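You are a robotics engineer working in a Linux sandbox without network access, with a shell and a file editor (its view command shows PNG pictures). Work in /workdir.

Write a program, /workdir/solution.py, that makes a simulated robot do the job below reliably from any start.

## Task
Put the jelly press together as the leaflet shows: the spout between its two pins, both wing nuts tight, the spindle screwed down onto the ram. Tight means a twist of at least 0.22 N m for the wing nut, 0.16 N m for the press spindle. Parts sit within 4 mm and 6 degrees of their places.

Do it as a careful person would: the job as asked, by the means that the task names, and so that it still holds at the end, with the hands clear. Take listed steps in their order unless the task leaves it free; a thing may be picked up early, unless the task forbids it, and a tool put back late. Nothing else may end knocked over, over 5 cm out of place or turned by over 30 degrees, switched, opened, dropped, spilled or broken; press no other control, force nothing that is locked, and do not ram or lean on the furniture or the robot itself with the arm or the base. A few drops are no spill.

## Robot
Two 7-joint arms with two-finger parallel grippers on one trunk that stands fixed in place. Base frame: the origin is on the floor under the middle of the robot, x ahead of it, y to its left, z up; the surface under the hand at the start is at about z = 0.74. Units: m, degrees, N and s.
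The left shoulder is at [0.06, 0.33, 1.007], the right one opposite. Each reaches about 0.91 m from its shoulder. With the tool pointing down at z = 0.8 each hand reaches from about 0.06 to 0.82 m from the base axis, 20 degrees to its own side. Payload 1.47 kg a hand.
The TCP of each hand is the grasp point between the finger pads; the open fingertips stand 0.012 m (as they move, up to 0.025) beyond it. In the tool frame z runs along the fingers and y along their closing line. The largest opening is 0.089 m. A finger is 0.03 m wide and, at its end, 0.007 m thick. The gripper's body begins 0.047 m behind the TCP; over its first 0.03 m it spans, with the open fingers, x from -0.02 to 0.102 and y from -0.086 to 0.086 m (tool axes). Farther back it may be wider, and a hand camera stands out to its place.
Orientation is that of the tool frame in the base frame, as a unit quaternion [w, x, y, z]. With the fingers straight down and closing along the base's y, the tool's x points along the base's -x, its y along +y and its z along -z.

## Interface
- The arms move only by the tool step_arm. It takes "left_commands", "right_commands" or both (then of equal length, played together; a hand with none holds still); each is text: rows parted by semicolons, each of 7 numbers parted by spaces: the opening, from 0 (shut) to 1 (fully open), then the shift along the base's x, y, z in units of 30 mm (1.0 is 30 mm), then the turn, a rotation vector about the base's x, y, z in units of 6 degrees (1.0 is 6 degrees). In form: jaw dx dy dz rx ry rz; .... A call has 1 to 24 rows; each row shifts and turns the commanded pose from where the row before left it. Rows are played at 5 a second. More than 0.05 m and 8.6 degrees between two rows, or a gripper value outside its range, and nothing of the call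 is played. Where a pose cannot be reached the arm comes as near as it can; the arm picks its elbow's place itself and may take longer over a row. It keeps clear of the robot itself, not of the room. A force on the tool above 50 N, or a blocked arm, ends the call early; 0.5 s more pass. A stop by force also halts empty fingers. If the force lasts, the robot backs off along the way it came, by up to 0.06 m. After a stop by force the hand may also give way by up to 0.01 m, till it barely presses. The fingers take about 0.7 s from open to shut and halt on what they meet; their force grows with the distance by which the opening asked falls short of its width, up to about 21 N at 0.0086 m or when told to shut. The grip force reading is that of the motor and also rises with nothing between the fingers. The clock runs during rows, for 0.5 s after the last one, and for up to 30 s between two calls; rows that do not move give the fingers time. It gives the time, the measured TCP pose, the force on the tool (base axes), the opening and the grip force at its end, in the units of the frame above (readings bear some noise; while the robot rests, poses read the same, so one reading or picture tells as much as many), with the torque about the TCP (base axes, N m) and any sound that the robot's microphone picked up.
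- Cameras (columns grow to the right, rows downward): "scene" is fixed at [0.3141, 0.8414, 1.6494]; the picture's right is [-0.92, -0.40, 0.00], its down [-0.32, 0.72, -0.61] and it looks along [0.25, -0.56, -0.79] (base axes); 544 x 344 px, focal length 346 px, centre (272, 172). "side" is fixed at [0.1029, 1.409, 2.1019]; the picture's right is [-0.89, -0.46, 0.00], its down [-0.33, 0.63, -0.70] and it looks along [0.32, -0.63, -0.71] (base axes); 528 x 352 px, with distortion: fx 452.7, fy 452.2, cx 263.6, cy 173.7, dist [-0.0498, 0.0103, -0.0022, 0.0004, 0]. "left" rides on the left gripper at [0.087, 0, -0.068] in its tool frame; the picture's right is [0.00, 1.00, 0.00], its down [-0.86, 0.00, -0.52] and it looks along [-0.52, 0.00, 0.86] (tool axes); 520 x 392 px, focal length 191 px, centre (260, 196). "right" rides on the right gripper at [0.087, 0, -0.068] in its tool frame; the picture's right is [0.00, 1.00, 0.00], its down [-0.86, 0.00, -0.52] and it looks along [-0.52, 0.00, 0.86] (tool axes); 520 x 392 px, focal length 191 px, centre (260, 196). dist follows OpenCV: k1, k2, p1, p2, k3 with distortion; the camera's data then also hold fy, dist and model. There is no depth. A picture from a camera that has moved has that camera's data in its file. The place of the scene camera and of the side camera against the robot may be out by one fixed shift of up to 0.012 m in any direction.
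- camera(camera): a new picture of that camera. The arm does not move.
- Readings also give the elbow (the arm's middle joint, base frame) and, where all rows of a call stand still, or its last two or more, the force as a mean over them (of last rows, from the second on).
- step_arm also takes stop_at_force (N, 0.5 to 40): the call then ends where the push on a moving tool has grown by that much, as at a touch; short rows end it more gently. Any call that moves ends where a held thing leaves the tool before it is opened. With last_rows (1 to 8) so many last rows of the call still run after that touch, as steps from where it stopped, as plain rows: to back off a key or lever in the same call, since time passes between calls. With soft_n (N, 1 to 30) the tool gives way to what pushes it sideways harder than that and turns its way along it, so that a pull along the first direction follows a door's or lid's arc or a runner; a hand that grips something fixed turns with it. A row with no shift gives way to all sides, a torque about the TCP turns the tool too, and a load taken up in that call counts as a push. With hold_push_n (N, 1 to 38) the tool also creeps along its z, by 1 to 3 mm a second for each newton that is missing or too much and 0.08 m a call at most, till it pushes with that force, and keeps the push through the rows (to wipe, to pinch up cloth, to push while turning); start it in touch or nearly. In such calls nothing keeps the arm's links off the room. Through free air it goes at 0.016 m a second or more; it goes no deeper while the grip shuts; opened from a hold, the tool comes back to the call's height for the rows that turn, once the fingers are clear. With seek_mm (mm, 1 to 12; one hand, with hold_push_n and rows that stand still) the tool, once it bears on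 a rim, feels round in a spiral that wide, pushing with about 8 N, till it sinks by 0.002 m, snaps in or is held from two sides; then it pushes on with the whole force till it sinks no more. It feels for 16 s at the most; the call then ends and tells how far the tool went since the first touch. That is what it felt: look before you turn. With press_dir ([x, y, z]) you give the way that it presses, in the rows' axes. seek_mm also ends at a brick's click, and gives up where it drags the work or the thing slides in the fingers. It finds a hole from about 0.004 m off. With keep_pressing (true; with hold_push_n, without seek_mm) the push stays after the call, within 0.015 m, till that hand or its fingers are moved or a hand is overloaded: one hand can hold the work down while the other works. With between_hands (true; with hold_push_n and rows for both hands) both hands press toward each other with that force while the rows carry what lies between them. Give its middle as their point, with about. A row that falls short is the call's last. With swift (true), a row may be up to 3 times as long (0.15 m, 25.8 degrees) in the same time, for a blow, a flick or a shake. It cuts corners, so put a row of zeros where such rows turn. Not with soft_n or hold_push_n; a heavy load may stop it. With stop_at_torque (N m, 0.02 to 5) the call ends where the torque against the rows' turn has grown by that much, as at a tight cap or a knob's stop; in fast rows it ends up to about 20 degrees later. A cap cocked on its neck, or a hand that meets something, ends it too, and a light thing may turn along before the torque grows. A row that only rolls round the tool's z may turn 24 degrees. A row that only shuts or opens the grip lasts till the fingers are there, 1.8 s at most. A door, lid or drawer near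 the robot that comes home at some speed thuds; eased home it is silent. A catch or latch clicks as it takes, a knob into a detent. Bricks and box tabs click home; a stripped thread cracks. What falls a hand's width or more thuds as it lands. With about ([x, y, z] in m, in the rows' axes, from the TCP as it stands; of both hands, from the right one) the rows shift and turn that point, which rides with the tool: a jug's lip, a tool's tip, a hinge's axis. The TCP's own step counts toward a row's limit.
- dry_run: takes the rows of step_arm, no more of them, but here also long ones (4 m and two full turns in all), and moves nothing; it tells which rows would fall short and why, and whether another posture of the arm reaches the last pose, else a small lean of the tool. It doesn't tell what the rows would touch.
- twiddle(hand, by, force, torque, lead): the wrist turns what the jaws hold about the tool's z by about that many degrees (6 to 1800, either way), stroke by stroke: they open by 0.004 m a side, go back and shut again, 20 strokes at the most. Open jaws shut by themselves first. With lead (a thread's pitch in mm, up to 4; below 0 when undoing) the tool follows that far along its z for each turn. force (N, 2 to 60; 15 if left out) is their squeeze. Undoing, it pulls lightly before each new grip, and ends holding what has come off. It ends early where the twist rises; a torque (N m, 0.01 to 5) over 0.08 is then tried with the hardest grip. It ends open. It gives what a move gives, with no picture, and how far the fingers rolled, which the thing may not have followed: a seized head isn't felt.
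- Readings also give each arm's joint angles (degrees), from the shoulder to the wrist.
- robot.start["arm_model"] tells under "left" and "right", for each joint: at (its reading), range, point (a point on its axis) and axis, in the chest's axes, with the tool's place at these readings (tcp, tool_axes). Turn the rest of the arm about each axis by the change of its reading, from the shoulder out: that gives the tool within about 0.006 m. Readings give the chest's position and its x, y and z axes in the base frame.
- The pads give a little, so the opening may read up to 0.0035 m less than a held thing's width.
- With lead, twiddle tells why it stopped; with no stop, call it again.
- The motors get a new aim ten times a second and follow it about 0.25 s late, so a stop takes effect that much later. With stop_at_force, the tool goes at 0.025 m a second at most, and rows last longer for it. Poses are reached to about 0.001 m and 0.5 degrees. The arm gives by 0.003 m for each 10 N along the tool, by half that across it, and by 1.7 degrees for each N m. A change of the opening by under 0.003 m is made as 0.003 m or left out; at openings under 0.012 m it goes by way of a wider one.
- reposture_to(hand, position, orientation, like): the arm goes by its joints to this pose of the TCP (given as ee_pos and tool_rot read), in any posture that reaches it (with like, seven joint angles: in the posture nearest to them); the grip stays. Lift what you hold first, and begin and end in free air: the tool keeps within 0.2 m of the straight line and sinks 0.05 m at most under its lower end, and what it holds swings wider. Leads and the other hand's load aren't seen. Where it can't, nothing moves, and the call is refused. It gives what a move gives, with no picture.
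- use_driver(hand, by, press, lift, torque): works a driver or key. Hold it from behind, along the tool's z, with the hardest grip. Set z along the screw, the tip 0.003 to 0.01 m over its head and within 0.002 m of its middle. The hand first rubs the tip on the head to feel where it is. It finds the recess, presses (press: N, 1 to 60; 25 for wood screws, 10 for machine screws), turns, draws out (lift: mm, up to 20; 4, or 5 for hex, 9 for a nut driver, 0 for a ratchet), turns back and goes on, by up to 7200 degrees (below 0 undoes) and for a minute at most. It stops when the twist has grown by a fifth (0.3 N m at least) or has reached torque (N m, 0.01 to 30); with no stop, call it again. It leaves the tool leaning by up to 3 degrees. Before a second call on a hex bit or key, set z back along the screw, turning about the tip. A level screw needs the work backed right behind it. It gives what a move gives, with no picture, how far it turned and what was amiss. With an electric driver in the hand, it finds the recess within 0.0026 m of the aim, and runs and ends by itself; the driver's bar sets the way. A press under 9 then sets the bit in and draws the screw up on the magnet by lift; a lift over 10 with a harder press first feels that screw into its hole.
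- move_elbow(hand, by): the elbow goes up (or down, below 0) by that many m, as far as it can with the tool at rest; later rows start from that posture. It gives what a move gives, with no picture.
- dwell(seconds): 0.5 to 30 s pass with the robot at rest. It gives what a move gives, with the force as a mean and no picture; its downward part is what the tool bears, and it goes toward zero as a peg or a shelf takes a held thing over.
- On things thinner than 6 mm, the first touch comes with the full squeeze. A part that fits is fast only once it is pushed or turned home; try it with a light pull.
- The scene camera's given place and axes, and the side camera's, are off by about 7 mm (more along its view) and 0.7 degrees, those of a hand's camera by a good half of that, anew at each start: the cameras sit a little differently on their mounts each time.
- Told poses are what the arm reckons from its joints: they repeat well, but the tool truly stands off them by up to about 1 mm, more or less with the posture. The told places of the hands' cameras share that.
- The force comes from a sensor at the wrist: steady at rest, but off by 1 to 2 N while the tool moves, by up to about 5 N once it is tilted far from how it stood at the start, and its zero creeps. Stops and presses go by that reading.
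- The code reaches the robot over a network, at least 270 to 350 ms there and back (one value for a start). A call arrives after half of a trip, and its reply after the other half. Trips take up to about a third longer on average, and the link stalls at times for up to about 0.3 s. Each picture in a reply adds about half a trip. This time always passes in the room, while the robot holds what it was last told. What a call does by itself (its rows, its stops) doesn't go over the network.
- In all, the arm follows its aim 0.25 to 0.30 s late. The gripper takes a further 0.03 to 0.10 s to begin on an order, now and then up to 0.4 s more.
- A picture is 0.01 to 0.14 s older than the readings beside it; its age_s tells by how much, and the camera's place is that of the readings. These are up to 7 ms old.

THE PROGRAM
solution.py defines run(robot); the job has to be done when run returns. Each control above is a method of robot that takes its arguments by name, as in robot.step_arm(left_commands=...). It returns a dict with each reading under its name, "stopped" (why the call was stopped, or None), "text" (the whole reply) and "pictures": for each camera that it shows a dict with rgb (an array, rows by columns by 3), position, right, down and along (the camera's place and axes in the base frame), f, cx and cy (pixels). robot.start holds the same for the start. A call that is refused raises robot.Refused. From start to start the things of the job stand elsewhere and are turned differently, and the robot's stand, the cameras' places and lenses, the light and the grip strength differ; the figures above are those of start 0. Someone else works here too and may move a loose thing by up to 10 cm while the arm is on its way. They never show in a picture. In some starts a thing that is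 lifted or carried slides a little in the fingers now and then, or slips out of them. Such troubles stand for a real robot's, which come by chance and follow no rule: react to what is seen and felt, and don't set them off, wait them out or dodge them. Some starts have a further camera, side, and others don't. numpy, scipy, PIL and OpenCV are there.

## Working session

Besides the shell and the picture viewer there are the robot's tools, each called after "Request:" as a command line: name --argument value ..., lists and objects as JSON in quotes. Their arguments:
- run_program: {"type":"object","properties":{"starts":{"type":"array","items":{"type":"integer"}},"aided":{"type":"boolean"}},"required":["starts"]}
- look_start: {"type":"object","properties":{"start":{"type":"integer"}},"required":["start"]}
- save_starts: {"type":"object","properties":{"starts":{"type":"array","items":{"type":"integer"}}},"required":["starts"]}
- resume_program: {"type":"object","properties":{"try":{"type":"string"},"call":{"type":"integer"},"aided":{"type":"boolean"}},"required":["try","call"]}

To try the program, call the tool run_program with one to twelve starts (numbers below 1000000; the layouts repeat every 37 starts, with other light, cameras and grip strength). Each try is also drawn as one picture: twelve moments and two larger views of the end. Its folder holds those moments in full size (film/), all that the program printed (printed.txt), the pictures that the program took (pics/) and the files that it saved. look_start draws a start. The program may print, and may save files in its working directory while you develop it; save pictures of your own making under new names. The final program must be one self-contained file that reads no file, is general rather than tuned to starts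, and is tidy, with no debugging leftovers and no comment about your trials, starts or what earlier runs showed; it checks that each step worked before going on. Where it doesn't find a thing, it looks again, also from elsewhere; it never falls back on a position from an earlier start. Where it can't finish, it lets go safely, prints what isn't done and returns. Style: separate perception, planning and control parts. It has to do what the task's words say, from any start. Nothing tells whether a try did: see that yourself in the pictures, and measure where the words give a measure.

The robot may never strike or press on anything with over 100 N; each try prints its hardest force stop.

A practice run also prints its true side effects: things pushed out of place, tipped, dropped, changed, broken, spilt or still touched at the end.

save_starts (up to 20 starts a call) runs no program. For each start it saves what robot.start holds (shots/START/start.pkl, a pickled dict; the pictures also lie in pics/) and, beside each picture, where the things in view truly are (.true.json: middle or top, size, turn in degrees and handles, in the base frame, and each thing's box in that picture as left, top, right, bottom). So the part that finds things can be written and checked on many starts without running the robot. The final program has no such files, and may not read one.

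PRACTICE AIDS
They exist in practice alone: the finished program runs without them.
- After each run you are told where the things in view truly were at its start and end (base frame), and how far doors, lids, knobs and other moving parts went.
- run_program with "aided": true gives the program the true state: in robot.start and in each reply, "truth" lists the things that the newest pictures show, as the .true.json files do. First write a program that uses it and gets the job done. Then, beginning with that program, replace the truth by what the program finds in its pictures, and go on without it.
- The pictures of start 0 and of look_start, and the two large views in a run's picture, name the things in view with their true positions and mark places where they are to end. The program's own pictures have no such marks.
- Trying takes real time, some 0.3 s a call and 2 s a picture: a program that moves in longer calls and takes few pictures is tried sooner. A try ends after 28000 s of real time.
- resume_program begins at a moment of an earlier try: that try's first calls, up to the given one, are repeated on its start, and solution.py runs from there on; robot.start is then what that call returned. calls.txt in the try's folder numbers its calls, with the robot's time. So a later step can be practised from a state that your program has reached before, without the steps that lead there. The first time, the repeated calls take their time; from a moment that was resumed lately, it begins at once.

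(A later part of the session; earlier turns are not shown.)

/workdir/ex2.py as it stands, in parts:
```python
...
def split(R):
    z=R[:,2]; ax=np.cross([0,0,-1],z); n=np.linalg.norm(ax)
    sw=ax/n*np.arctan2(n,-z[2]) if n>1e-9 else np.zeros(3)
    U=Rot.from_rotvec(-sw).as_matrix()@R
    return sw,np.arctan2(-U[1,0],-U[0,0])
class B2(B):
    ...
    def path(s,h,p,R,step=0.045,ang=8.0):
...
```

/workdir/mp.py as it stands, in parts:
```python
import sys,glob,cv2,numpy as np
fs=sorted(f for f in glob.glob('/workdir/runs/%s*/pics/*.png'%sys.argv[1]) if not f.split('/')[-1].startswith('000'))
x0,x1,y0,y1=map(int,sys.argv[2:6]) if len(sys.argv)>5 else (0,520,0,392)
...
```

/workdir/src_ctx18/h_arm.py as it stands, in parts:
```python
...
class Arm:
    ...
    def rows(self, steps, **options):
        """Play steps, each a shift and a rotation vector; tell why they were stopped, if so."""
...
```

Request:
run_program --starts '[592,609,557,597,600,603,607,613,620,626]'

```text
start 592: the program ran to its end; ended at 2382 s after 992 calls; force stops 0; side effects: none; picture: runs/078_start592/film.png
truly, at the start (base frame, m): jelly press stand middle [0.703, 0.205, 0.835], turned -10.0 degrees; juice pan middle [0.55, 0.505, 0.75], turned 171.0 degrees; socket ring middle [0.797, 0.439, 0.749], turned 174.0 degrees; oak stave middle [0.504, 0.053, 0.787], turned 27.0 degrees; oak stave middle [0.442, 0.063, 0.787], turned 38.0 degrees; oak stave middle [0.793, -0.153, 0.787], turned -117.0 degrees; oak stave middle [0.441, -0.061, 0.787], turned -76.0 degrees; oak stave middle [0.454, 0.175, 0.787], turned -98.0 degrees; oak stave middle [0.5, -0.167, 0.787], turned 179.0 degrees; oak stave middle [0.555, -0.16, 0.787], turned -168.0 degrees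; oak stave middle [0.629, -0.044, 0.787], turned 80.0 degrees; oak stave middle [0.681, -0.136, 0.787], turned 104.0 degrees; basket hoop middle [0.741, -0.021, 0.748], turned -97.0 degrees; wooden ram middle [0.852, 0.636, 0.788], turned -161.0 degrees; press yoke middle [0.504, 0.225, 0.751], turned -94.0 degrees; thick washer middle [0.608, -0.244, 0.758], turned -80.0 degrees
truly, at the end (base frame, m): jelly press stand middle [0.703, 0.205, 0.835], turned -10.0 degrees; juice pan middle [0.702, 0.19, 0.782], turned -10.0 degrees; socket ring middle [0.701, 0.204, 0.785], turned 110.0 degrees; oak stave middle [0.756, 0.224, 0.827], turned 110.0 degrees; oak stave middle [0.661, 0.24, 0.827], turned -130.0 degrees; oak stave middle [0.694, 0.149, 0.827], turned -10.0 degrees; oak stave middle [0.732, 0.156, 0.827], turned -150.0 degrees; oak stave middle [0.648, 0.204, 0.827], turned -90.0 degrees; oak stave middle [0.661, 0.169, 0.827], turned 130.0 degrees; oak stave middle [0.694, 0.26, 0.827], turned 10.0 degrees; oak stave middle [0.756, 0.185, 0.827], turned 70.0 degrees; oak stave middle [0.732, 0.253, 0.827], turned -30.0 degrees; basket hoop middle [0.706, 0.206, 0.865], turned -50.0 degrees; wooden ram middle [0.703, 0.205, 0.842], turned 140.0 degrees; press yoke middle [0.704, 0.205, 0.911], turned -10.0 degrees; thick washer middle [0.814, 0.185, 0.918], turned -29.0 degrees
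Setback: the washer is not where it was
The press is put together.

start 609: the program ran to its end; ended at 2198 s after 923 calls; force stops 0; side effects: none; picture: runs/078_start609/film.png
truly, at the start (base frame, m): jelly press stand middle [0.648, 0.144, 0.835], turned 179.0 degrees; juice pan middle [0.513, 0.425, 0.75], turned 157.0 degrees; socket ring middle [0.727, 0.345, 0.749], turned -90.0 degrees; oak stave middle [0.386, -0.049, 0.787], turned 94.0 degrees; oak stave middle [0.39, 0.124, 0.787], turned -104.0 degrees; oak stave middle [0.498, 0.002, 0.787], turned 171.0 degrees; oak stave middle [0.463, -0.375, 0.787], turned 161.0 degrees; oak stave middle [0.389, -0.367, 0.787], turned -4.0 degrees; oak stave middle [0.529, -0.397, 0.787], turned -102.0 degrees; oak stave middle [0.7, -0.373, 0.787], turned -140.0 degrees; oak stave middle [0.498, -0.157, 0.795], turned -91.0 degrees; oak stave middle [0.398, -0.239, 0.787], turned 95.0 degrees; basket hoop middle [0.678, -0.074, 0.748], turned -176.0 degrees; wooden ram middle [0.752, 0.511, 0.788], turned -163.0 degrees; press yoke middle [0.434, 0.112, 0.751], turned -90.0 degrees; thick washer middle [0.561, -0.274, 0.758], turned -84.0 degrees
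truly, at the end (base frame, m): jelly press stand middle [0.648, 0.144, 0.835], turned 179.0 degrees; juice pan middle [0.649, 0.158, 0.782], turned 178.0 degrees; socket ring middle [0.646, 0.142, 0.785], turned 138.0 degrees; oak stave middle [0.599, 0.117, 0.827], turned 118.0 degrees; oak stave middle [0.593, 0.155, 0.827], turned -102.0 degrees; oak stave middle [0.703, 0.151, 0.827], turned 98.0 degrees; oak stave middle [0.613, 0.187, 0.827], turned 38.0 degrees; oak stave middle [0.65, 0.199, 0.827], turned 177.0 degrees; oak stave middle [0.665, 0.09, 0.827], turned -162.0 degrees; oak stave middle [0.627, 0.092, 0.827], turned 158.0 degrees; oak stave middle [0.695, 0.114, 0.827], turned -122.0 degrees; oak stave middle [0.685, 0.185, 0.827], turned 138.0 degrees; basket hoop middle [0.65, 0.143, 0.865], turned -103.0 degrees; wooden ram middle [0.648, 0.142, 0.842], turned 86.0 degrees; press yoke middle [0.648, 0.144, 0.911], turned -2.0 degrees; thick washer middle [0.759, 0.141, 0.918], turned -117.0 degrees
The press is put together.

start 557: the program ran to its end; ended at 2393 s after 993 calls; force stops 0; side effects: none; picture: runs/078_start557/film.png
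truly, at the start (base frame, m): jelly press stand middle [0.669, 0.264, 0.835], turned -92.0 degrees; juice pan middle [0.54, 0.624, 0.75], turned -143.0 degrees; socket ring middle [0.777, 0.495, 0.749], turned -90.0 degrees; oak stave middle [0.46, 0.355, 0.787], turned -95.0 degrees; oak stave middle [0.621, 0.086, 0.787], turned 21.0 degrees; oak stave middle [0.473, -0.241, 0.787], turned -82.0 degrees; oak stave middle [0.45, 0.212, 0.787], turned 71.0 degrees; oak stave middle [0.523, -0.269, 0.787], turned -177.0 degrees; oak stave middle [0.442, -0.053, 0.787], turned -62.0 degrees; oak stave middle [0.453, 0.108, 0.787], turned -151.0 degrees; oak stave middle [0.512, -0.221, 0.787], turned -108.0 degrees; oak stave middle [0.431, 0.013, 0.787], turned -10.0 degrees; basket hoop middle [0.753, -0.003, 0.748], turned -46.0 degrees; wooden ram middle [0.818, 0.688, 0.788], turned 144.0 degrees; press yoke middle [0.509, 0.234, 0.751], turned -89.0 degrees; thick washer middle [0.601, -0.15, 0.758], turned -90.0 degrees
truly, at the end (base frame, m): jelly press stand middle [0.669, 0.264, 0.835], turned -92.0 degrees; juice pan middle [0.654, 0.265, 0.782], turned -92.0 degrees; socket ring middle [0.667, 0.265, 0.785], turned 69.0 degrees; oak stave middle [0.661, 0.32, 0.827], turned 9.0 degrees; oak stave middle [0.658, 0.209, 0.827], turned -12.0 degrees; oak stave middle [0.721, 0.244, 0.827], turned 69.0 degrees; oak stave middle [0.698, 0.312, 0.827], turned 148.0 degrees; oak stave middle [0.613, 0.266, 0.827], turned 88.0 degrees; oak stave middle [0.627, 0.301, 0.827], turned -131.0 degrees; oak stave middle [0.696, 0.215, 0.827], turned -151.0 degrees; oak stave middle [0.722, 0.282, 0.827], turned -71.0 degrees; oak stave middle [0.626, 0.229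, 0.827], turned -51.0 degrees; basket hoop middle [0.671, 0.265, 0.865], turned -51.0 degrees; wooden ram middle [0.669, 0.263, 0.842], turned -37.0 degrees; press yoke middle [0.669, 0.264, 0.911], turned 88.0 degrees; thick washer middle [0.674, 0.376, 0.918], turned -179.0 degrees
The press is put together.

start 597: the program ran to its end; ended at 3033 s after 1180 calls; force stops 0; side effects: none; picture: runs/078_start597/film.png
truly, at the start (base frame, m): jelly press stand middle [0.565, 0.25, 0.835], turned -87.0 degrees; juice pan middle [0.435, 0.605, 0.75], turned 12.0 degrees; socket ring middle [0.656, 0.484, 0.749], turned -86.0 degrees; oak stave middle [0.333, 0.143, 0.787], turned 83.0 degrees; oak stave middle [0.333, 0.03, 0.787], turned -86.0 degrees; oak stave middle [0.334, 0.091, 0.787], turned -90.0 degrees; oak stave middle [0.37, -0.234, 0.787], turned -29.0 degrees; oak stave middle [0.336, -0.127, 0.787], turned 173.0 degrees; oak stave middle [0.716, 0.155, 0.787], turned 168.0 degrees; oak stave middle [0.544, -0.298, 0.787], turned -98.0 degrees; oak stave middle [0.389, 0.113, 0.787], turned -137.0 degrees; oak stave middle [0.732, 0.317, 0.787], turned 89.0 degrees; basket hoop middle [0.652, 0.02, 0.748], turned -3.0 degrees; wooden ram middle [0.814, 0.627, 0.788], turned -61.0 degrees; press yoke middle [0.382, 0.297, 0.751], turned -91.0 degrees; thick washer middle [0.501, -0.15, 0.758], turned -90.0 degrees
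truly, at the end (base frame, m): jelly press stand middle [0.565, 0.25, 0.835], turned -87.0 degrees; juice pan middle [0.551, 0.25, 0.782], turned -87.0 degrees; socket ring middle [0.563, 0.251, 0.785], turned 73.0 degrees; oak stave middle [0.596, 0.203, 0.827], turned -147.0 degrees; oak stave middle [0.524, 0.212, 0.827], turned -47.0 degrees; oak stave middle [0.521, 0.284, 0.827], turned -127.0 degrees; oak stave middle [0.619, 0.234, 0.827], turned 73.0 degrees; oak stave middle [0.617, 0.272, 0.827], turned 113.0 degrees; oak stave middle [0.553, 0.305, 0.827], turned 13.0 degrees; oak stave middle [0.509, 0.248, 0.827], turned 93.0 degrees; oak stave middle [0.558, 0.195, 0.827], turned 172.0 degrees; oak stave middle [0.591, 0.3, 0.827], turned 153.0 degrees; basket hoop middle [0.563, 0.252, 0.865], turned 34.0 degrees; wooden ram middle [0.565, 0.251, 0.842], turned 121.0 degrees; press yoke middle [0.565, 0.249, 0.911], turned 93.0 degrees; thick washer middle [0.569, 0.138, 0.918], turned -174.0 degrees
Setback: the ring is not where it was
Setback: the nut was not gripped well
Setback: the nut was not gripped well
Setback: the nut was not gripped well
Setback: the nut was not gripped well
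Setback: the nut was not gripped well
Setback: the nut was not gripped well
Setback: the nut was not gripped well
Setback: the nut was not gripped well
The press is put together.

start 600: the program ran to its end; ended at 2691 s after 1107 calls; force stops 0; side effects: none; picture: runs/078_start600/film.png
truly, at the start (base frame, m): jelly press stand middle [0.618, 0.148, 0.835], turned -91.0 degrees; juice pan middle [0.517, 0.404, 0.75], turned -92.0 degrees; socket ring middle [0.73, 0.397, 0.749], turned -175.0 degrees; oak stave middle [0.409, 0.059, 0.787], turned -79.0 degrees; oak stave middle [0.658, -0.356, 0.787], turned -65.0 degrees; oak stave middle [0.768, 0.219, 0.787], turned 98.0 degrees; oak stave middle [0.378, -0.185, 0.787], turned -152.0 degrees; oak stave middle [0.39, 0.109, 0.787], turned -51.0 degrees; oak stave middle [0.812, -0.016, 0.787], turned -40.0 degrees; oak stave middle [0.616, -0.006, 0.755], turned 33.0 degrees; oak stave middle [0.545, -0.316, 0.787], turned 16.0 degrees; oak stave middle [0.816, -0.249, 0.787], turned 170.0 degrees; basket hoop middle [0.667, -0.095, 0.748], turned -90.0 degrees; wooden ram middle [0.765, 0.605, 0.788], turned 111.0 degrees; press yoke middle [0.462, 0.136, 0.751], turned -90.0 degrees; thick washer middle [0.551, -0.25, 0.758], turned -90.0 degrees
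truly, at the end (base frame, m): jelly press stand middle [0.618, 0.148, 0.835], turned -91.0 degrees; juice pan middle [0.603, 0.147, 0.782], turned -91.0 degrees; socket ring middle [0.615, 0.146, 0.785], turned 109.0 degrees; oak stave middle [0.608, 0.092, 0.827], turned 170.0 degrees; oak stave middle [0.575, 0.183, 0.827], turned 49.0 degrees; oak stave middle [0.645, 0.098, 0.827], turned -151.0 degrees; oak stave middle [0.608, 0.202, 0.827], turned 9.0 degrees; oak stave middle [0.646, 0.195, 0.827], turned -30.0 degrees; oak stave middle [0.67, 0.127, 0.827], turned 70.0 degrees; oak stave middle [0.561, 0.147, 0.827], turned -91.0 degrees; oak stave middle [0.574, 0.111, 0.827], turned 129.0 degrees; oak stave middle [0.67, 0.166, 0.827], turned 109.0 degrees; basket hoop middle [0.619, 0.148, 0.865], turned -51.0 degrees; wooden ram middle [0.617, 0.147, 0.842], turned 80.0 degrees; press yoke middle [0.618, 0.148, 0.911], turned 88.0 degrees; thick washer middle [0.621, 0.259, 0.918], turned -87.0 degrees
Setback: the nut is not where it was
The press is put together.

start 603: the program ran to its end; ended at 2833 s after 1168 calls; force stops 0; side effects: none; picture: runs/078_start603/film.png
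truly, at the start (base frame, m): jelly press stand middle [0.567, 0.291, 0.835], turned -173.0 degrees; juice pan middle [0.405, 0.687, 0.75], turned 166.0 degrees; socket ring middle [0.632, 0.523, 0.749], turned -108.0 degrees; oak stave middle [0.32, 0.138, 0.787], turned -145.0 degrees; oak stave middle [0.566, 0.14, 0.787], turned -178.0 degrees; oak stave middle [0.431, -0.262, 0.787], turned 110.0 degrees; oak stave middle [0.287, 0.38, 0.787], turned -34.0 degrees; oak stave middle [0.302, -0.017, 0.787], turned -66.0 degrees; oak stave middle [0.353, -0.194, 0.787], turned -128.0 degrees; oak stave middle [0.695, -0.048, 0.787], turned 18.0 degrees; oak stave middle [0.551, -0.195, 0.787], turned 37.0 degrees; oak stave middle [0.443, -0.205, 0.787], turned 108.0 degrees; basket hoop middle [0.544, 0.038, 0.748], turned 99.0 degrees; wooden ram middle [0.637, 0.773, 0.788], turned 119.0 degrees; press yoke middle [0.343, 0.301, 0.751], turned -93.0 degrees; thick washer middle [0.451, -0.1, 0.758], turned -90.0 degrees
truly, at the end (base frame, m): jelly press stand middle [0.567, 0.291, 0.835], turned -173.0 degrees; juice pan middle [0.565, 0.306, 0.782], turned -174.0 degrees; socket ring middle [0.565, 0.29, 0.785], turned 106.0 degrees; oak stave middle [0.619, 0.268, 0.827], turned -113.0 degrees; oak stave middle [0.621, 0.306, 0.827], turned -74.0 degrees; oak stave middle [0.527, 0.33, 0.827], turned -134.0 degrees; oak stave middle [0.511, 0.294, 0.827], turned -94.0 degrees; oak stave middle [0.561, 0.346, 0.827], turned 7.0 degrees; oak stave middle [0.522, 0.257, 0.827], turned -54.0 degrees; oak stave middle [0.554, 0.236, 0.827], turned 166.0 degrees; oak stave middle [0.593, 0.24, 0.827], turned -154.0 degrees; oak stave middle [0.599, 0.337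, 0.827], turned 146.0 degrees; basket hoop middle [0.565, 0.29, 0.865], turned 106.0 degrees; wooden ram middle [0.568, 0.29, 0.842], turned -24.0 degrees; press yoke middle [0.567, 0.29, 0.911], turned 7.0 degrees; thick washer middle [0.679, 0.304, 0.918], turned -171.0 degrees
Setback: the ring is not where it was
Setback: the stave slipped out of the fingers
Setback: the stave was not gripped well
Setback: the left arm did not arrive (fell short)
Setback: the left arm did not arrive (fell short)
Setback: the nut slipped out of the fingers
The press is put together.

start 607: the program ran to its end; ended at 2305 s after 943 calls; force stops 0; side effects: none; picture: runs/078_start607/film.png
truly, at the start (base frame, m): jelly press stand middle [0.61, 0.156, 0.835], turned -99.0 degrees; juice pan middle [0.454, 0.472, 0.75], turned -82.0 degrees; socket ring middle [0.687, 0.4, 0.749], turned -91.0 degrees; oak stave middle [0.439, -0.382, 0.787], turned -179.0 degrees; oak stave middle [0.345, -0.162, 0.787], turned -78.0 degrees; oak stave middle [0.647, -0.373, 0.787], turned 148.0 degrees; oak stave middle [0.338, -0.007, 0.787], turned -93.0 degrees; oak stave middle [0.332, -0.1, 0.787], turned -119.0 degrees; oak stave middle [0.528, -0.049, 0.787], turned 62.0 degrees; oak stave middle [0.482, -0.363, 0.787], turned -62.0 degrees; oak stave middle [0.387, -0.337, 0.787], turned -120.0 degrees; oak stave middle [0.448, 0.126, 0.787], turned 101.0 degrees; basket hoop middle [0.65, -0.105, 0.748], turned 65.0 degrees; wooden ram middle [0.683, 0.595, 0.788], turned 47.0 degrees; press yoke middle [0.375, 0.158, 0.751], turned -92.0 degrees; thick washer middle [0.501, -0.25, 0.758], turned -90.0 degrees
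truly, at the end (base frame, m): jelly press stand middle [0.61, 0.156, 0.835], turned -99.0 degrees; juice pan middle [0.597, 0.158, 0.782], turned -99.0 degrees; socket ring middle [0.609, 0.156, 0.785], turned 61.0 degrees; oak stave middle [0.556, 0.164, 0.827], turned -99.0 degrees; oak stave middle [0.574, 0.197, 0.827], turned -139.0 degrees; oak stave middle [0.666, 0.167, 0.827], turned 101.0 degrees; oak stave middle [0.631, 0.103, 0.827], turned 21.0 degrees; oak stave middle [0.646, 0.199, 0.827], turned 141.0 degrees; oak stave middle [0.593, 0.103, 0.827], turned -19.0 degrees; oak stave middle [0.661, 0.129, 0.827], turned 61.0 degrees; oak stave middle [0.563, 0.126, 0.827], turned -59.0 degrees; oak stave middle [0.61, 0.211, 0.827], turned -179.0 degrees; basket hoop middle [0.609, 0.156, 0.865], turned 61.0 degrees; wooden ram middle [0.612, 0.156, 0.842], turned -57.0 degrees; press yoke middle [0.61, 0.156, 0.911], turned 81.0 degrees; thick washer middle [0.592, 0.044, 0.918], turned -101.0 degrees
Setback: the ram slipped out of the fingers
The press is put together.

start 613: the program ran to its end; ended at 2157 s after 902 calls; force stops 0; side effects: none; picture: runs/078_start613/film.png
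truly, at the start (base frame, m): jelly press stand middle [0.618, 0.171, 0.835], turned -173.0 degrees; juice pan middle [0.441, 0.477, 0.75], turned -104.0 degrees; socket ring middle [0.686, 0.386, 0.749], turned -87.0 degrees; oak stave middle [0.372, 0.009, 0.787], turned 154.0 degrees; oak stave middle [0.74, -0.049, 0.787], turned 41.0 degrees; oak stave middle [0.511, 0.003, 0.787], turned 92.0 degrees; oak stave middle [0.351, -0.16, 0.787], turned -103.0 degrees; oak stave middle [0.721, -0.16, 0.787], turned 64.0 degrees; oak stave middle [0.337, -0.095, 0.787], turned 119.0 degrees; oak stave middle [0.385, -0.146, 0.795], turned -90.0 degrees; oak stave middle [0.429, 0.152, 0.787], turned -85.0 degrees; oak stave middle [0.34, -0.229, 0.787], turned -137.0 degrees; basket hoop middle [0.623, -0.103, 0.748], turned -88.0 degrees; wooden ram middle [0.641, 0.571, 0.788], turned 88.0 degrees; press yoke middle [0.367, 0.174, 0.751], turned 85.0 degrees; thick washer middle [0.508, -0.241, 0.758], turned -91.0 degrees
truly, at the end (base frame, m): jelly press stand middle [0.618, 0.171, 0.835], turned -173.0 degrees; juice pan middle [0.617, 0.185, 0.782], turned -173.0 degrees; socket ring middle [0.619, 0.172, 0.785], turned -13.0 degrees; oak stave middle [0.563, 0.173, 0.827], turned -93.0 degrees; oak stave middle [0.612, 0.226, 0.827], turned -174.0 degrees; oak stave middle [0.672, 0.186, 0.827], turned 107.0 degrees; oak stave middle [0.578, 0.208, 0.827], turned 47.0 degrees; oak stave middle [0.606, 0.116, 0.827], turned -13.0 degrees; oak stave middle [0.574, 0.136, 0.827], turned 127.0 degrees; oak stave middle [0.649, 0.217, 0.827], turned -33.0 degrees; oak stave middle [0.67, 0.148, 0.827], turned -113.0 degrees; oak stave middle [0.644,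 0.119, 0.827], turned -153.0 degrees; basket hoop middle [0.621, 0.17, 0.865], turned -93.0 degrees; wooden ram middle [0.618, 0.17, 0.842], turned -86.0 degrees; press yoke middle [0.618, 0.171, 0.911], turned -173.0 degrees; thick washer middle [0.729, 0.184, 0.918], turned 104.0 degrees
Setback: the ring is not where it was
The press is put together.

start 620: the program ran to its end; ended at 2301 s after 976 calls; force stops 0; side effects: none; picture: runs/078_start620/film.png
truly, at the start (base frame, m): jelly press stand middle [0.548, 0.257, 0.835], turned -88.0 degrees; juice pan middle [0.413, 0.553, 0.75], turned -30.0 degrees; socket ring middle [0.677, 0.509, 0.749], turned -156.0 degrees; oak stave middle [0.49, -0.255, 0.787], turned 155.0 degrees; oak stave middle [0.71, 0.1, 0.787], turned 172.0 degrees; oak stave middle [0.703, 0.234, 0.787], turned -33.0 degrees; oak stave middle [0.346, -0.053, 0.787], turned -58.0 degrees; oak stave middle [0.546, -0.091, 0.787], turned -11.0 degrees; oak stave middle [0.479, -0.302, 0.787], turned -63.0 degrees; oak stave middle [0.389, -0.044, 0.795], turned -90.0 degrees; oak stave middle [0.331, 0.07, 0.787], turned -32.0 degrees; oak stave middle [0.718, -0.259, 0.787], turned 71.0 degrees; basket hoop middle [0.61, 0.033, 0.748], turned -90.0 degrees; wooden ram middle [0.724, 0.695, 0.788], turned -79.0 degrees; press yoke middle [0.389, 0.242, 0.751], turned -96.0 degrees; thick washer middle [0.481, -0.154, 0.758], turned -91.0 degrees
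truly, at the end (base frame, m): jelly press stand middle [0.548, 0.257, 0.835], turned -88.0 degrees; juice pan middle [0.535, 0.256, 0.782], turned -88.0 degrees; socket ring middle [0.55, 0.255, 0.785], turned -168.0 degrees; oak stave middle [0.602, 0.278, 0.827], turned 111.0 degrees; oak stave middle [0.506, 0.292, 0.827], turned 52.0 degrees; oak stave middle [0.538, 0.312, 0.827], turned 11.0 degrees; oak stave middle [0.508, 0.219, 0.827], turned -48.0 degrees; oak stave middle [0.576, 0.307, 0.827], turned -28.0 degrees; oak stave middle [0.494, 0.255, 0.827], turned 92.0 degrees; oak stave middle [0.579, 0.21, 0.827], turned 32.0 degrees; oak stave middle [0.543, 0.202, 0.827], turned 172.0 degrees; oak stave middle [0.603, 0.24, 0.827], turned -108.0 degrees; basket hoop middle [0.548, 0.258, 0.865], turned 72.0 degrees; wooden ram middle [0.55, 0.257, 0.842], turned -57.0 degrees; press yoke middle [0.548, 0.257, 0.911], turned 92.0 degrees; thick washer middle [0.545, 0.369, 0.918], turned -176.0 degrees
The press is put together.

start 626: the program ran to its end; ended at 2589 s after 1070 calls; force stops 0; side effects: none; picture: runs/078_start626/film.png
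truly, at the start (base frame, m): jelly press stand middle [0.616, 0.128, 0.835], turned -90.0 degrees; juice pan middle [0.492, 0.439, 0.75], turned -89.0 degrees; socket ring middle [0.699, 0.452, 0.749], turned -101.0 degrees; oak stave middle [0.384, -0.198, 0.787], turned -123.0 degrees; oak stave middle [0.502, 0.299, 0.787], turned 23.0 degrees; oak stave middle [0.461, 0.152, 0.787], turned 66.0 degrees; oak stave middle [0.521, -0.203, 0.751], turned 83.0 degrees; oak stave middle [0.397, -0.32, 0.787], turned -9.0 degrees; oak stave middle [0.759, 0.118, 0.787], turned 74.0 degrees; oak stave middle [0.473, 0.089, 0.787], turned 169.0 degrees; oak stave middle [0.446, -0.37, 0.787], turned -54.0 degrees; oak stave middle [0.59, -0.33, 0.787], turned -128.0 degrees; basket hoop middle [0.722, -0.114, 0.748], turned 95.0 degrees; wooden ram middle [0.69, 0.675, 0.788], turned 154.0 degrees; press yoke middle [0.39, 0.159, 0.751], turned -84.0 degrees; thick washer middle [0.553, -0.252, 0.758], turned -90.0 degrees
truly, at the end (base frame, m): jelly press stand middle [0.616, 0.129, 0.835], turned -90.0 degrees; juice pan middle [0.6, 0.128, 0.782], turned -90.0 degrees; socket ring middle [0.616, 0.126, 0.785], turned -170.0 degrees; oak stave middle [0.644, 0.176, 0.827], turned -30.0 degrees; oak stave middle [0.644, 0.079, 0.827], turned 30.0 degrees; oak stave middle [0.606, 0.183, 0.827], turned -170.0 degrees; oak stave middle [0.559, 0.127, 0.827], turned 90.0 degrees; oak stave middle [0.669, 0.147, 0.827], turned -70.0 degrees; oak stave middle [0.573, 0.164, 0.827], turned -130.0 degrees; oak stave middle [0.606, 0.072, 0.827], turned 170.0 degrees; oak stave middle [0.668, 0.109, 0.827], turned 70.0 degrees; oak stave middle [0.573, 0.092, 0.827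], turned -50.0 degrees; basket hoop middle [0.616, 0.126, 0.865], turned -170.0 degrees; wooden ram middle [0.616, 0.128, 0.842], turned 94.0 degrees; press yoke middle [0.616, 0.129, 0.911], turned 90.0 degrees; thick washer middle [0.617, 0.241, 0.918], turned 176.0 degrees
Setback: the left arm did not arrive (fell short)
Setback: the stave slipped out of the fingers
The press is put together.
```

```bash
cd /workdir; cp solution.py final_078.py; ls runs/078_start597 runs/078_start597/film; ls runs/078_start597/pics | wc -l; ls runs/078_start597/pics | tail -4; tail -32 runs/078_start597/calls.txt | cut -c1-250
```

```text
runs/078_start597:
calls.txt
film
film.png
pics
printed.txt
solution.py

runs/078_start597/film:
00_0s.png
01_54s.png
02_170s.png
03_274s.png
04_425s.png
05_656s.png
06_1005s.png
07_1247s.png
08_1550s.png
09_1910s.png
10_2498s.png
11_3033s.png
496
983_left.json
983_left.png
986_left.json
986_left.png
1149 2956.3 s step_arm
1150 2960.0 s step_arm
1151 2961.4 s step_arm
1152 2963.0 s step_arm
1153 2970.5 s step_arm
1154 2972.5 s step_arm
1155 2976.1 s step_arm
1156 2977.6 s step_arm
1157 2979.2 s step_arm
1158 2985.2 s step_arm
1159 2986.8 s step_arm
1160 2990.4 s step_arm
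1161 2991.9 s step_arm
1162 2993.5 s step_arm
1163 3000.3 s step_arm
1164 3002.0 s step_arm
1165 3005.6 s step_arm
1166 3007.0 s step_arm
1167 3009.0 s step_arm
1168 3011.2 s step_arm
1169 3013.0 s step_arm
1170 3014.8 s step_arm
1171 3016.7 s step_arm
1172 3018.5 s step_arm
1173 3020.3 s step_arm
1174 3021.3 s step_arm
1175 3022.3 s step_arm
1176 3023.4 s step_arm
1177 3025.0 s step_arm
1178 3027.3 s step_arm
1179 3031.5 s step_arm
1180 3032.8 s step_arm
```

View /workdir/runs/078_start597/film.png

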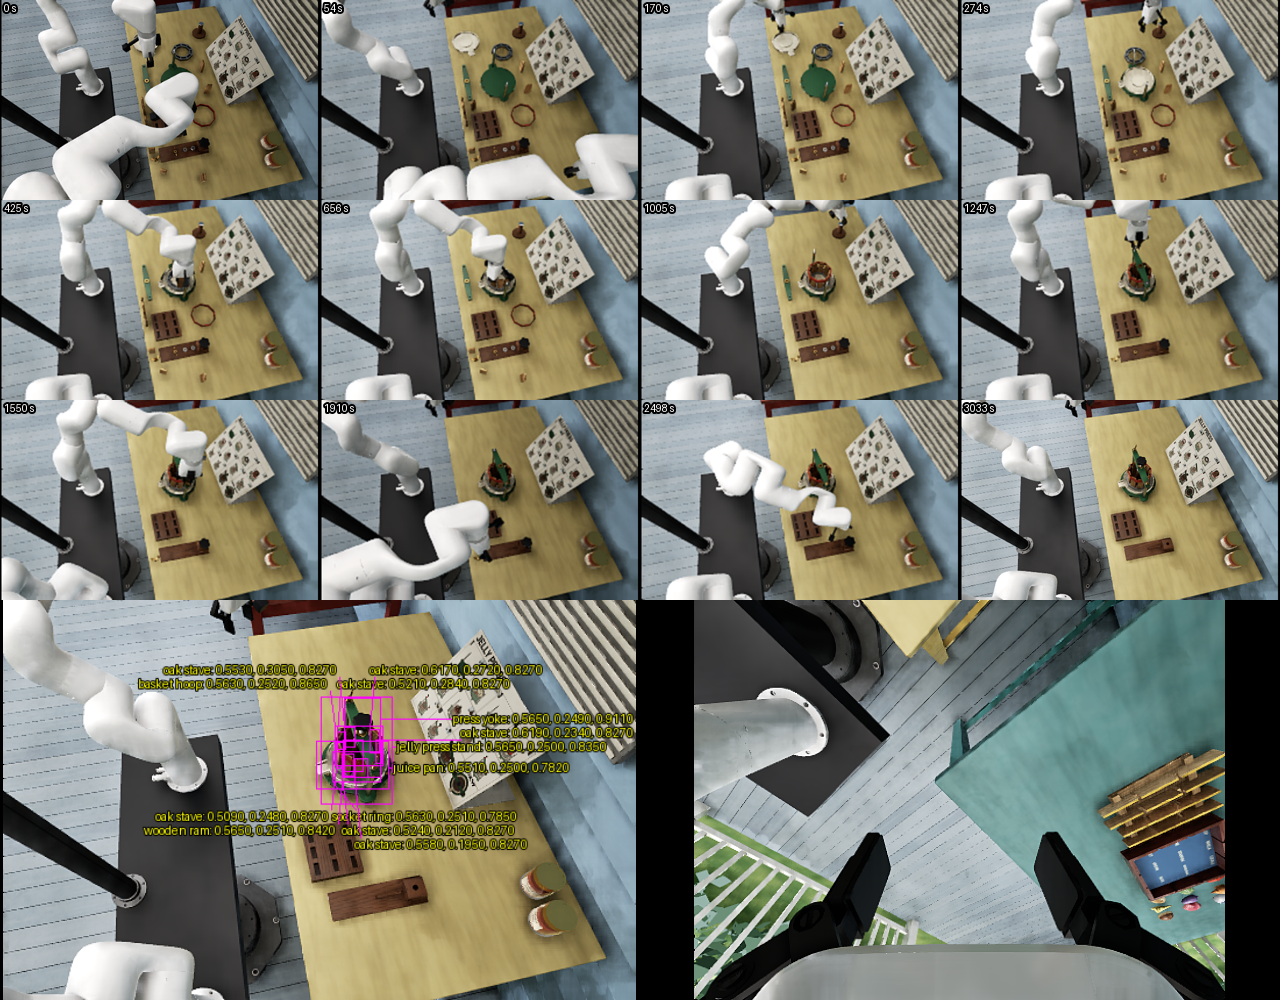

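```bash
cd /workdir && cat > ends.py <<'E'
import sys,glob,cv2,numpy as np,os
ds=sorted(glob.glob('runs/%s_*'%sys.argv[1])); rows=[]
for d in ds:
    a=cv2.imread(sorted(glob.glob(d+'/film/11_*'))[0])
    ps=sorted(glob.glob(d+'/pics/*.png'),key=lambda p:int(os.path.basename(p).split('_')[0]))
    b=cv2.imread(ps[-3])
    h,w=a.shape[:2]; a=a[:,int(w*.33):]
    a=cv2.resize(a,(int(a.shape[1]*300/h),300)); b=cv2.resize(b,(398,300))
    t=np.hstack([a,b]); cv2.putText(t,d[-3:],(4,20),0,0.7,(0,0,255),2); rows.append(cv2.resize(t,(720,300)))
if len(rows)%2: rows.append(rows[0]*0)
cv2.imwrite('v/a.png',np.vstack([np.hstack(rows[i:i+2]) for i in range(0,len(rows),2)]))
E
python ends.py 078
```

```text
(no output)
```

View /workdir/v/a.png

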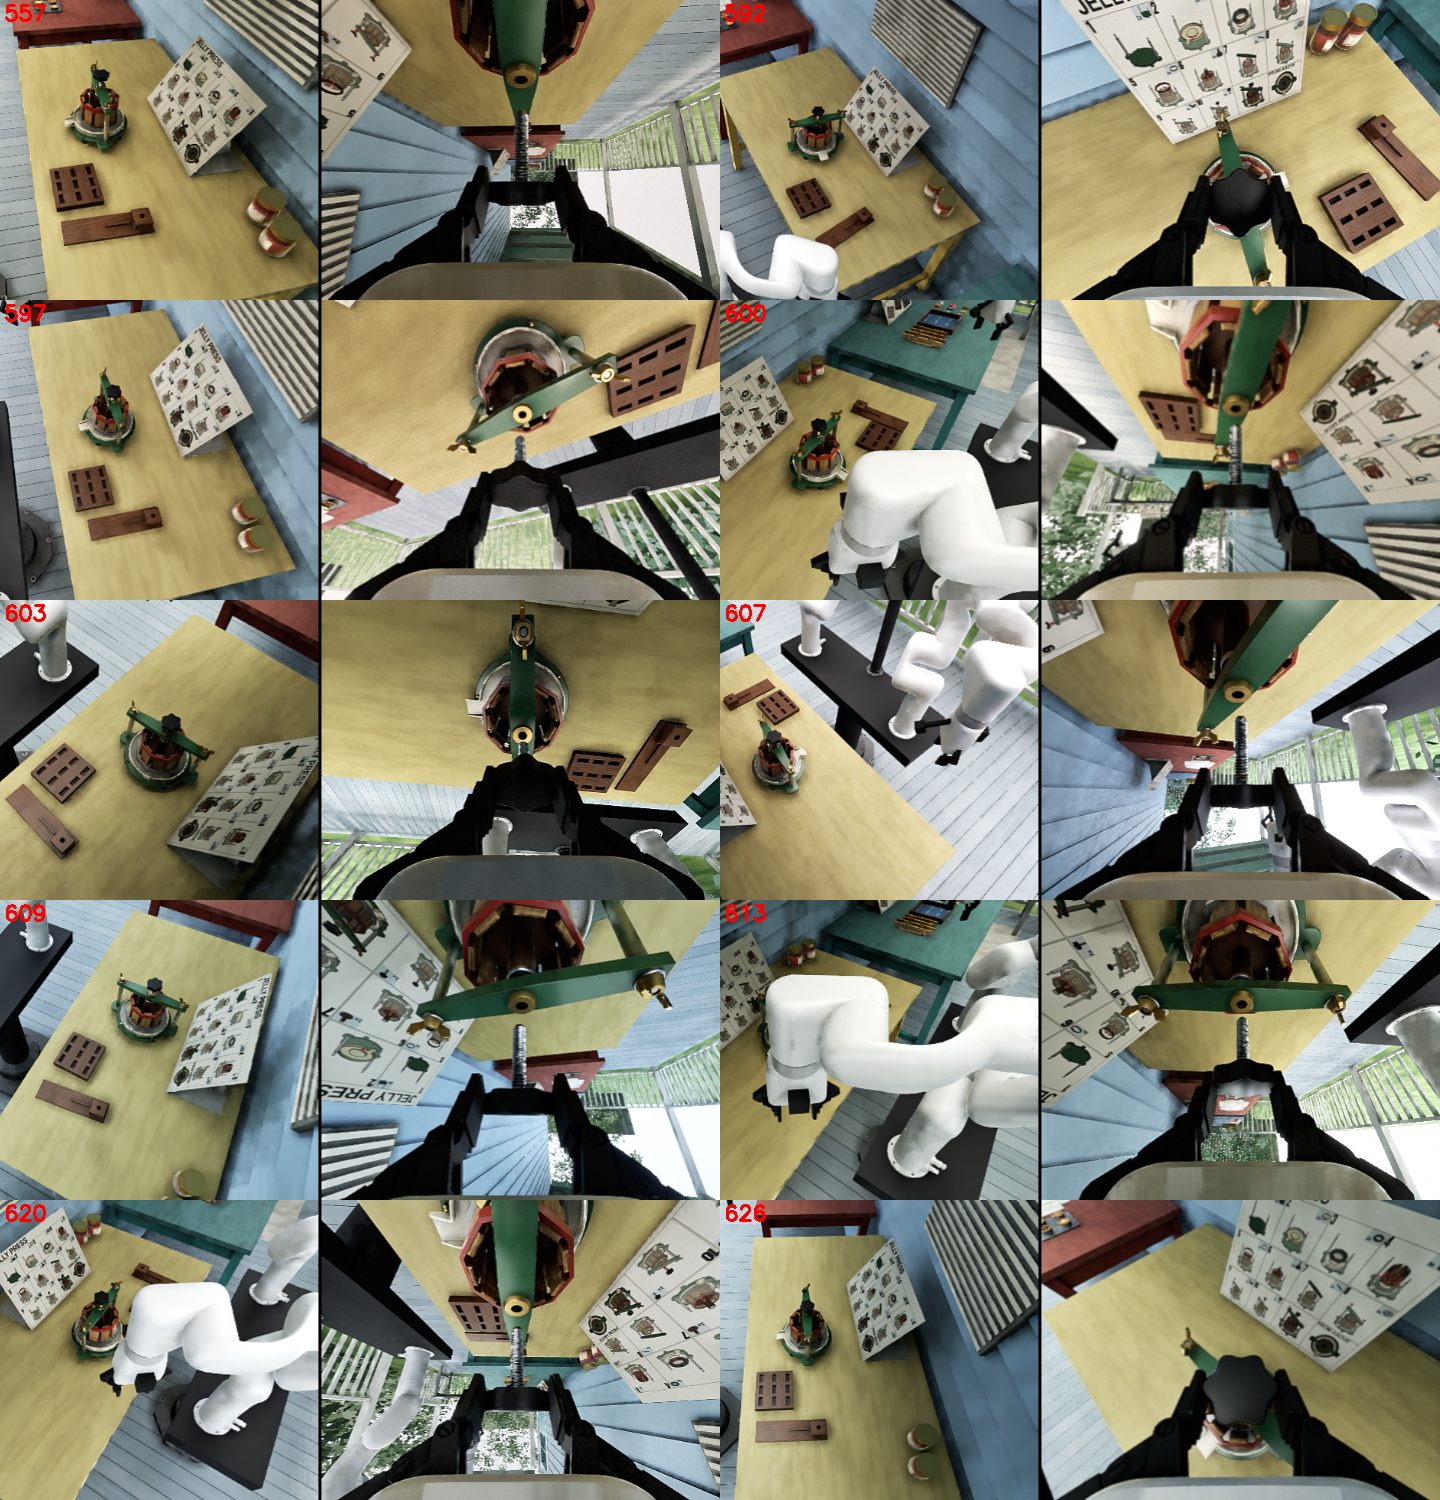

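```bash
cd /workdir && d=runs/078_start597; awk '$2>1700 && $2<2560 && $4!="step_arm"' $d/calls.txt | awk '{printf "%s:%d ",$1,$2}'; echo; ls $d/pics/*.png | sed 's/.*\///' | sort -n | awk -F_ '$1>700 && $1<1010' | tr '\n' ' '; cat $d/pics/983_left.json
```

```text
728:1712 730:1717 732:1722 735:1732 740:1765 743:1780 756:1809 759:1816 761:1821 764:1831 766:1837 769:1844 771:1867 774:1874 784:1894 786:1899 788:1905 792:1917 794:1923 797:1930 799:1954 802:1960 811:1975 813:1980 815:1984 818:1995 820:2014 824:2033 827:2047 840:2076 843:2083 845:2088 848:2098 850:2104 853:2111 855:2137 858:2143 867:2158 869:2163 871:2168 874:2178 876:2197 880:2215 883:2229 893:2252 898:2263 901:2271 903:2276 906:2286 908:2292 911:2299 916:2331 918:2337 921:2352 928:2372 933:2384 936:2391 938:2396 940:2402 943:2412 945:2416 951:2450 954:2465 962:2479 964:2485 967:2492 970:2496 976:2514 979:2524 984:2539 987:2547 989:2552 
750_right.png 753_right.png 765_right.png 767_right.png 770_right.png 772_right.png 774_right.png 777_right.png 787_right.png 789_right.png 792_right.png 795_right.png 800_left.png 803_left.png 820_right.png 822_right.png 825_right.png 830_right.png 832_right.png 835_right.png 845_right.png 847_right.png 854_right.png 859_right.png 861_right.png 864_right.png 873_right.png 875_right.png 877_right.png 880_right.png 887_left.png 890_left.png 906_right.png 908_right.png 911_right.png 916_right.png 919_right.png 922_right.png 931_right.png 933_right.png 935_right.png 938_right.png 944_left.png 947_left.png 966_right.png 968_right.png 971_right.png 976_right.png 983_left.png 986_left.png 1002_right.png 1006_right.png 1009_right.png {"position": [0.3695, -0.2185, 1.1467], "right": [-1.0, 0.0027, -0.0021], "down": [0.0012, 0.8534, 0.5212], "along": [0.0032, 0.5212, -0.8534], "f":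 190.9, "cx": 260.0, "cy": 196.0, "age_s": 0.035}
```

```bash
cd /workdir && cat > mont.py <<'E'
import sys,glob,cv2,numpy as np,os
d=sorted(glob.glob('runs/%s*'%sys.argv[1]))[0]; ims=[]; s=float(sys.argv[3]); cols=int(sys.argv[4])
box=list(map(int,sys.argv[5].split(','))) if len(sys.argv)>5 else (0,0,520,392)
for c in sys.argv[2].split(','):
    a=cv2.imread(glob.glob(d+'/pics/%03d_*.png'%int(c))[0])[box[1]:box[3],box[0]:box[2]][::-1,::-1]
    a=cv2.resize(a,None,fx=s,fy=s,interpolation=cv2.INTER_CUBIC); cv2.putText(a,c,(4,20),0,0.7,(0,0,255),2); ims.append(a)
while len(ims)%cols: ims.append(ims[0]*0)
cv2.imwrite('v/a.png',np.vstack([np.hstack(ims[i:i+cols]) for i in range(0,len(ims),cols)]))
E
python mont.py 078_start597 750,753,765,767,770,772,774,777,787,789,792,795,800,803,820,822 1.2 4 110,90,410,330
```

```text
(no output)
```

View /workdir/v/a.png

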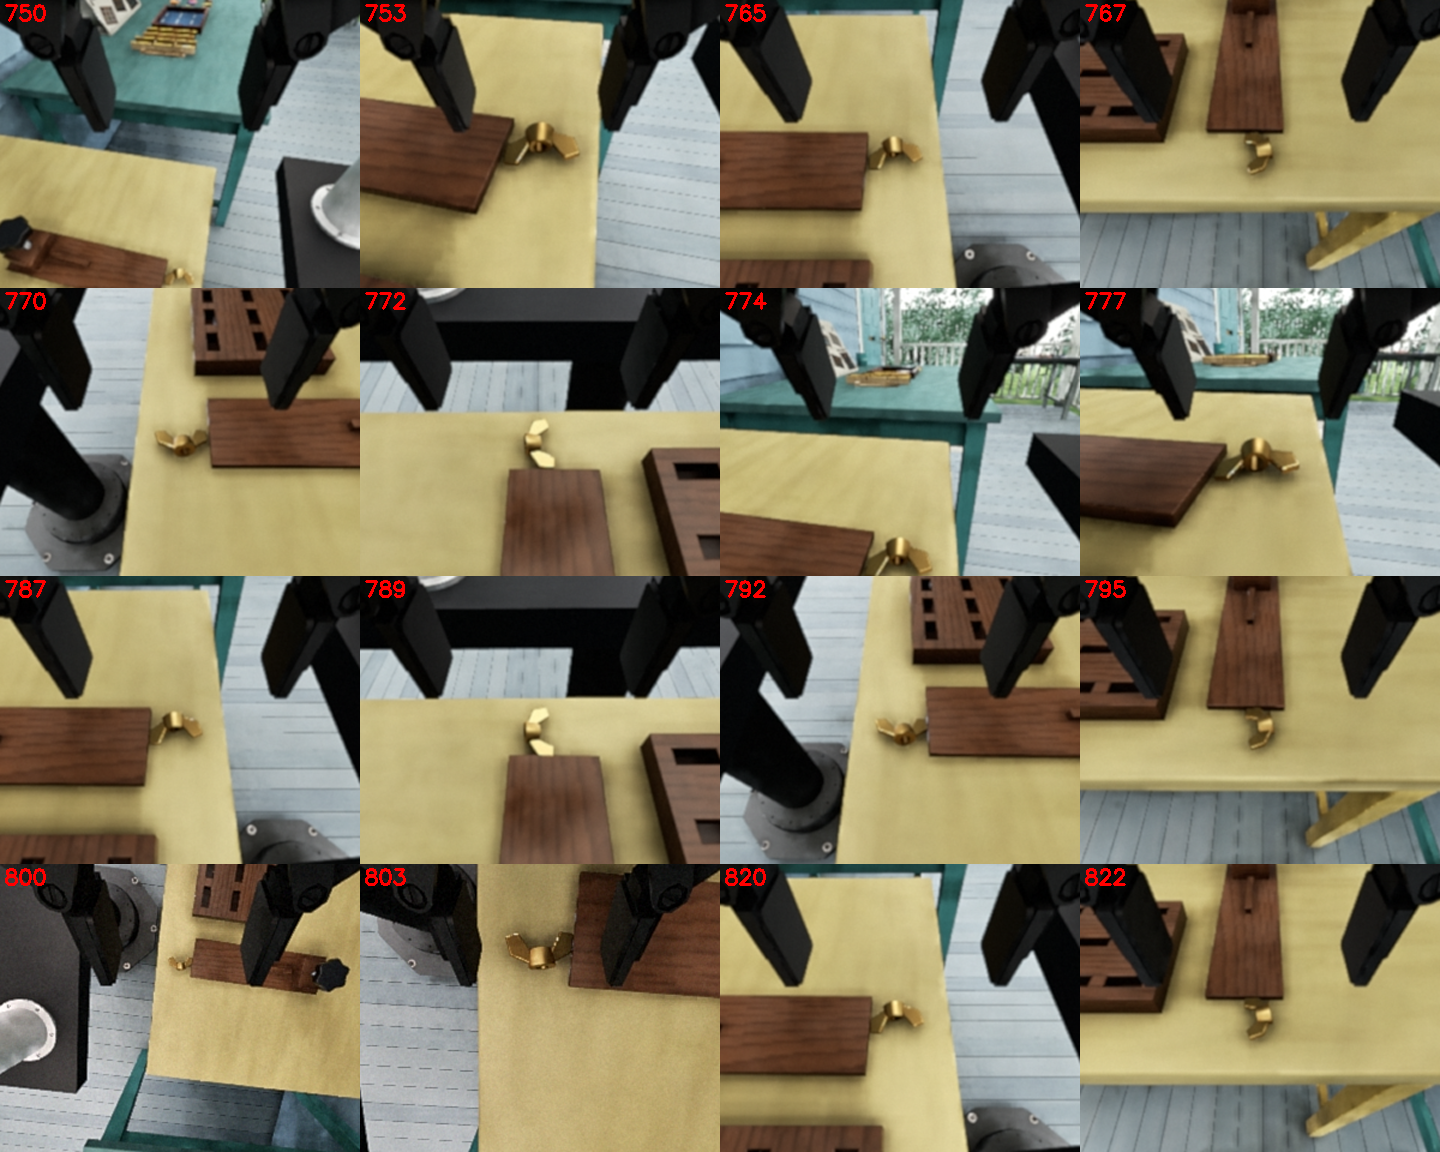

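```bash
cd /workdir && python mont.py 078_start597 835,854,864,880,890,911,919,922,938,947,966,976,983,986,1002,1006 1.2 4 110,90,410,330; sed -n 1,75p src/j_job.py
```

```text
# =============================================================================================
# The job
# =============================================================================================

ORDER = ("stand", "pan", "ring", "stave", "hoop", "ram", "yoke", "washer", "nut", "spindle")
PATIENCE = 14             # moves and setbacks allowed for getting one part in


class Job(Hands):
    """Works through the leaflet, part by part."""

    def work(self, start):
        """Do the job, and tell what is left undone."""
        try:
            self.begin(start)
            self.assemble()
        except Exception as trouble:          # whatever it is, the hands must still let go
            print("Stopped:", trouble)
            note("TROUBLE", trouble, __import__("traceback").format_exc())
        self.clear_away()
        return self.undone()

    def undone(self):
        return [kind for kind in ORDER if len(self.world.fitted(kind)) < KINDS[kind].count]

    def begin(self, start):
        views = [View(start["pictures"][hand], arm.lens, arm.opening)
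                 for hand, arm in self.arms.items()]
        for view in views:
            view.balance()
        for arm in self.arms.values():
            arm.move(raised(arm.tool, max(SURVEY_HEIGHT - arm.tool[2, 3], 0)))
        self.world.chart(self.survey(views), [arm.lens for arm in self.arms.values()])

    def assemble(self):
        tries, doubted = Counter(), []
        while self.undone() or doubted:
            count = sum(thing.fitted for thing in self.world.things)
            tries[count] += 1
            checkpoint(self, self.undone()[:1])
            if tries[count] > PATIENCE:
                raise Trouble("the next part can't be got into its place")
            try:
                self.recover(doubted)
                for kind in self.undone()[:1]:
                    self.advance(kind)
            except Setback as setback:
                print("Setback:", setback)
                note("LOST", setback)
                doubted += setback.things

    def clear_away(self):
        for arm in self.arms.values():
            self.put_back(arm)
        for arm in self.arms.values():
            with contextlib.suppress(Setback):
                self.park(arm)

    def advance(self, kind):
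        """Make one move that brings a part of a kind into its place, or nearer to it."""
        for hoop in self.world.loose("hoop"):
            if self.world.at_basket(hoop) and not seat_under(self.world, hoop):
                return self.free(hoop)
        if not (self.world.loose(kind) or self.seek(kind) or self.seek(kind, leniency=0.8)):
            raise Trouble(f"the {kind} is not to be found")
        for thing in self.world.loose(kind):
            seat = seat_under(self.world, thing)
            if seat:
                return self.make_fast(thing, seat)
        plan = self.plan(kind)
        if not plan or self.misses > 1:
            stuck = [plan[0].thing] if plan else self.world.loose(kind)
            for take, move in filter(None, map(self.planner.push, stuck)):
```

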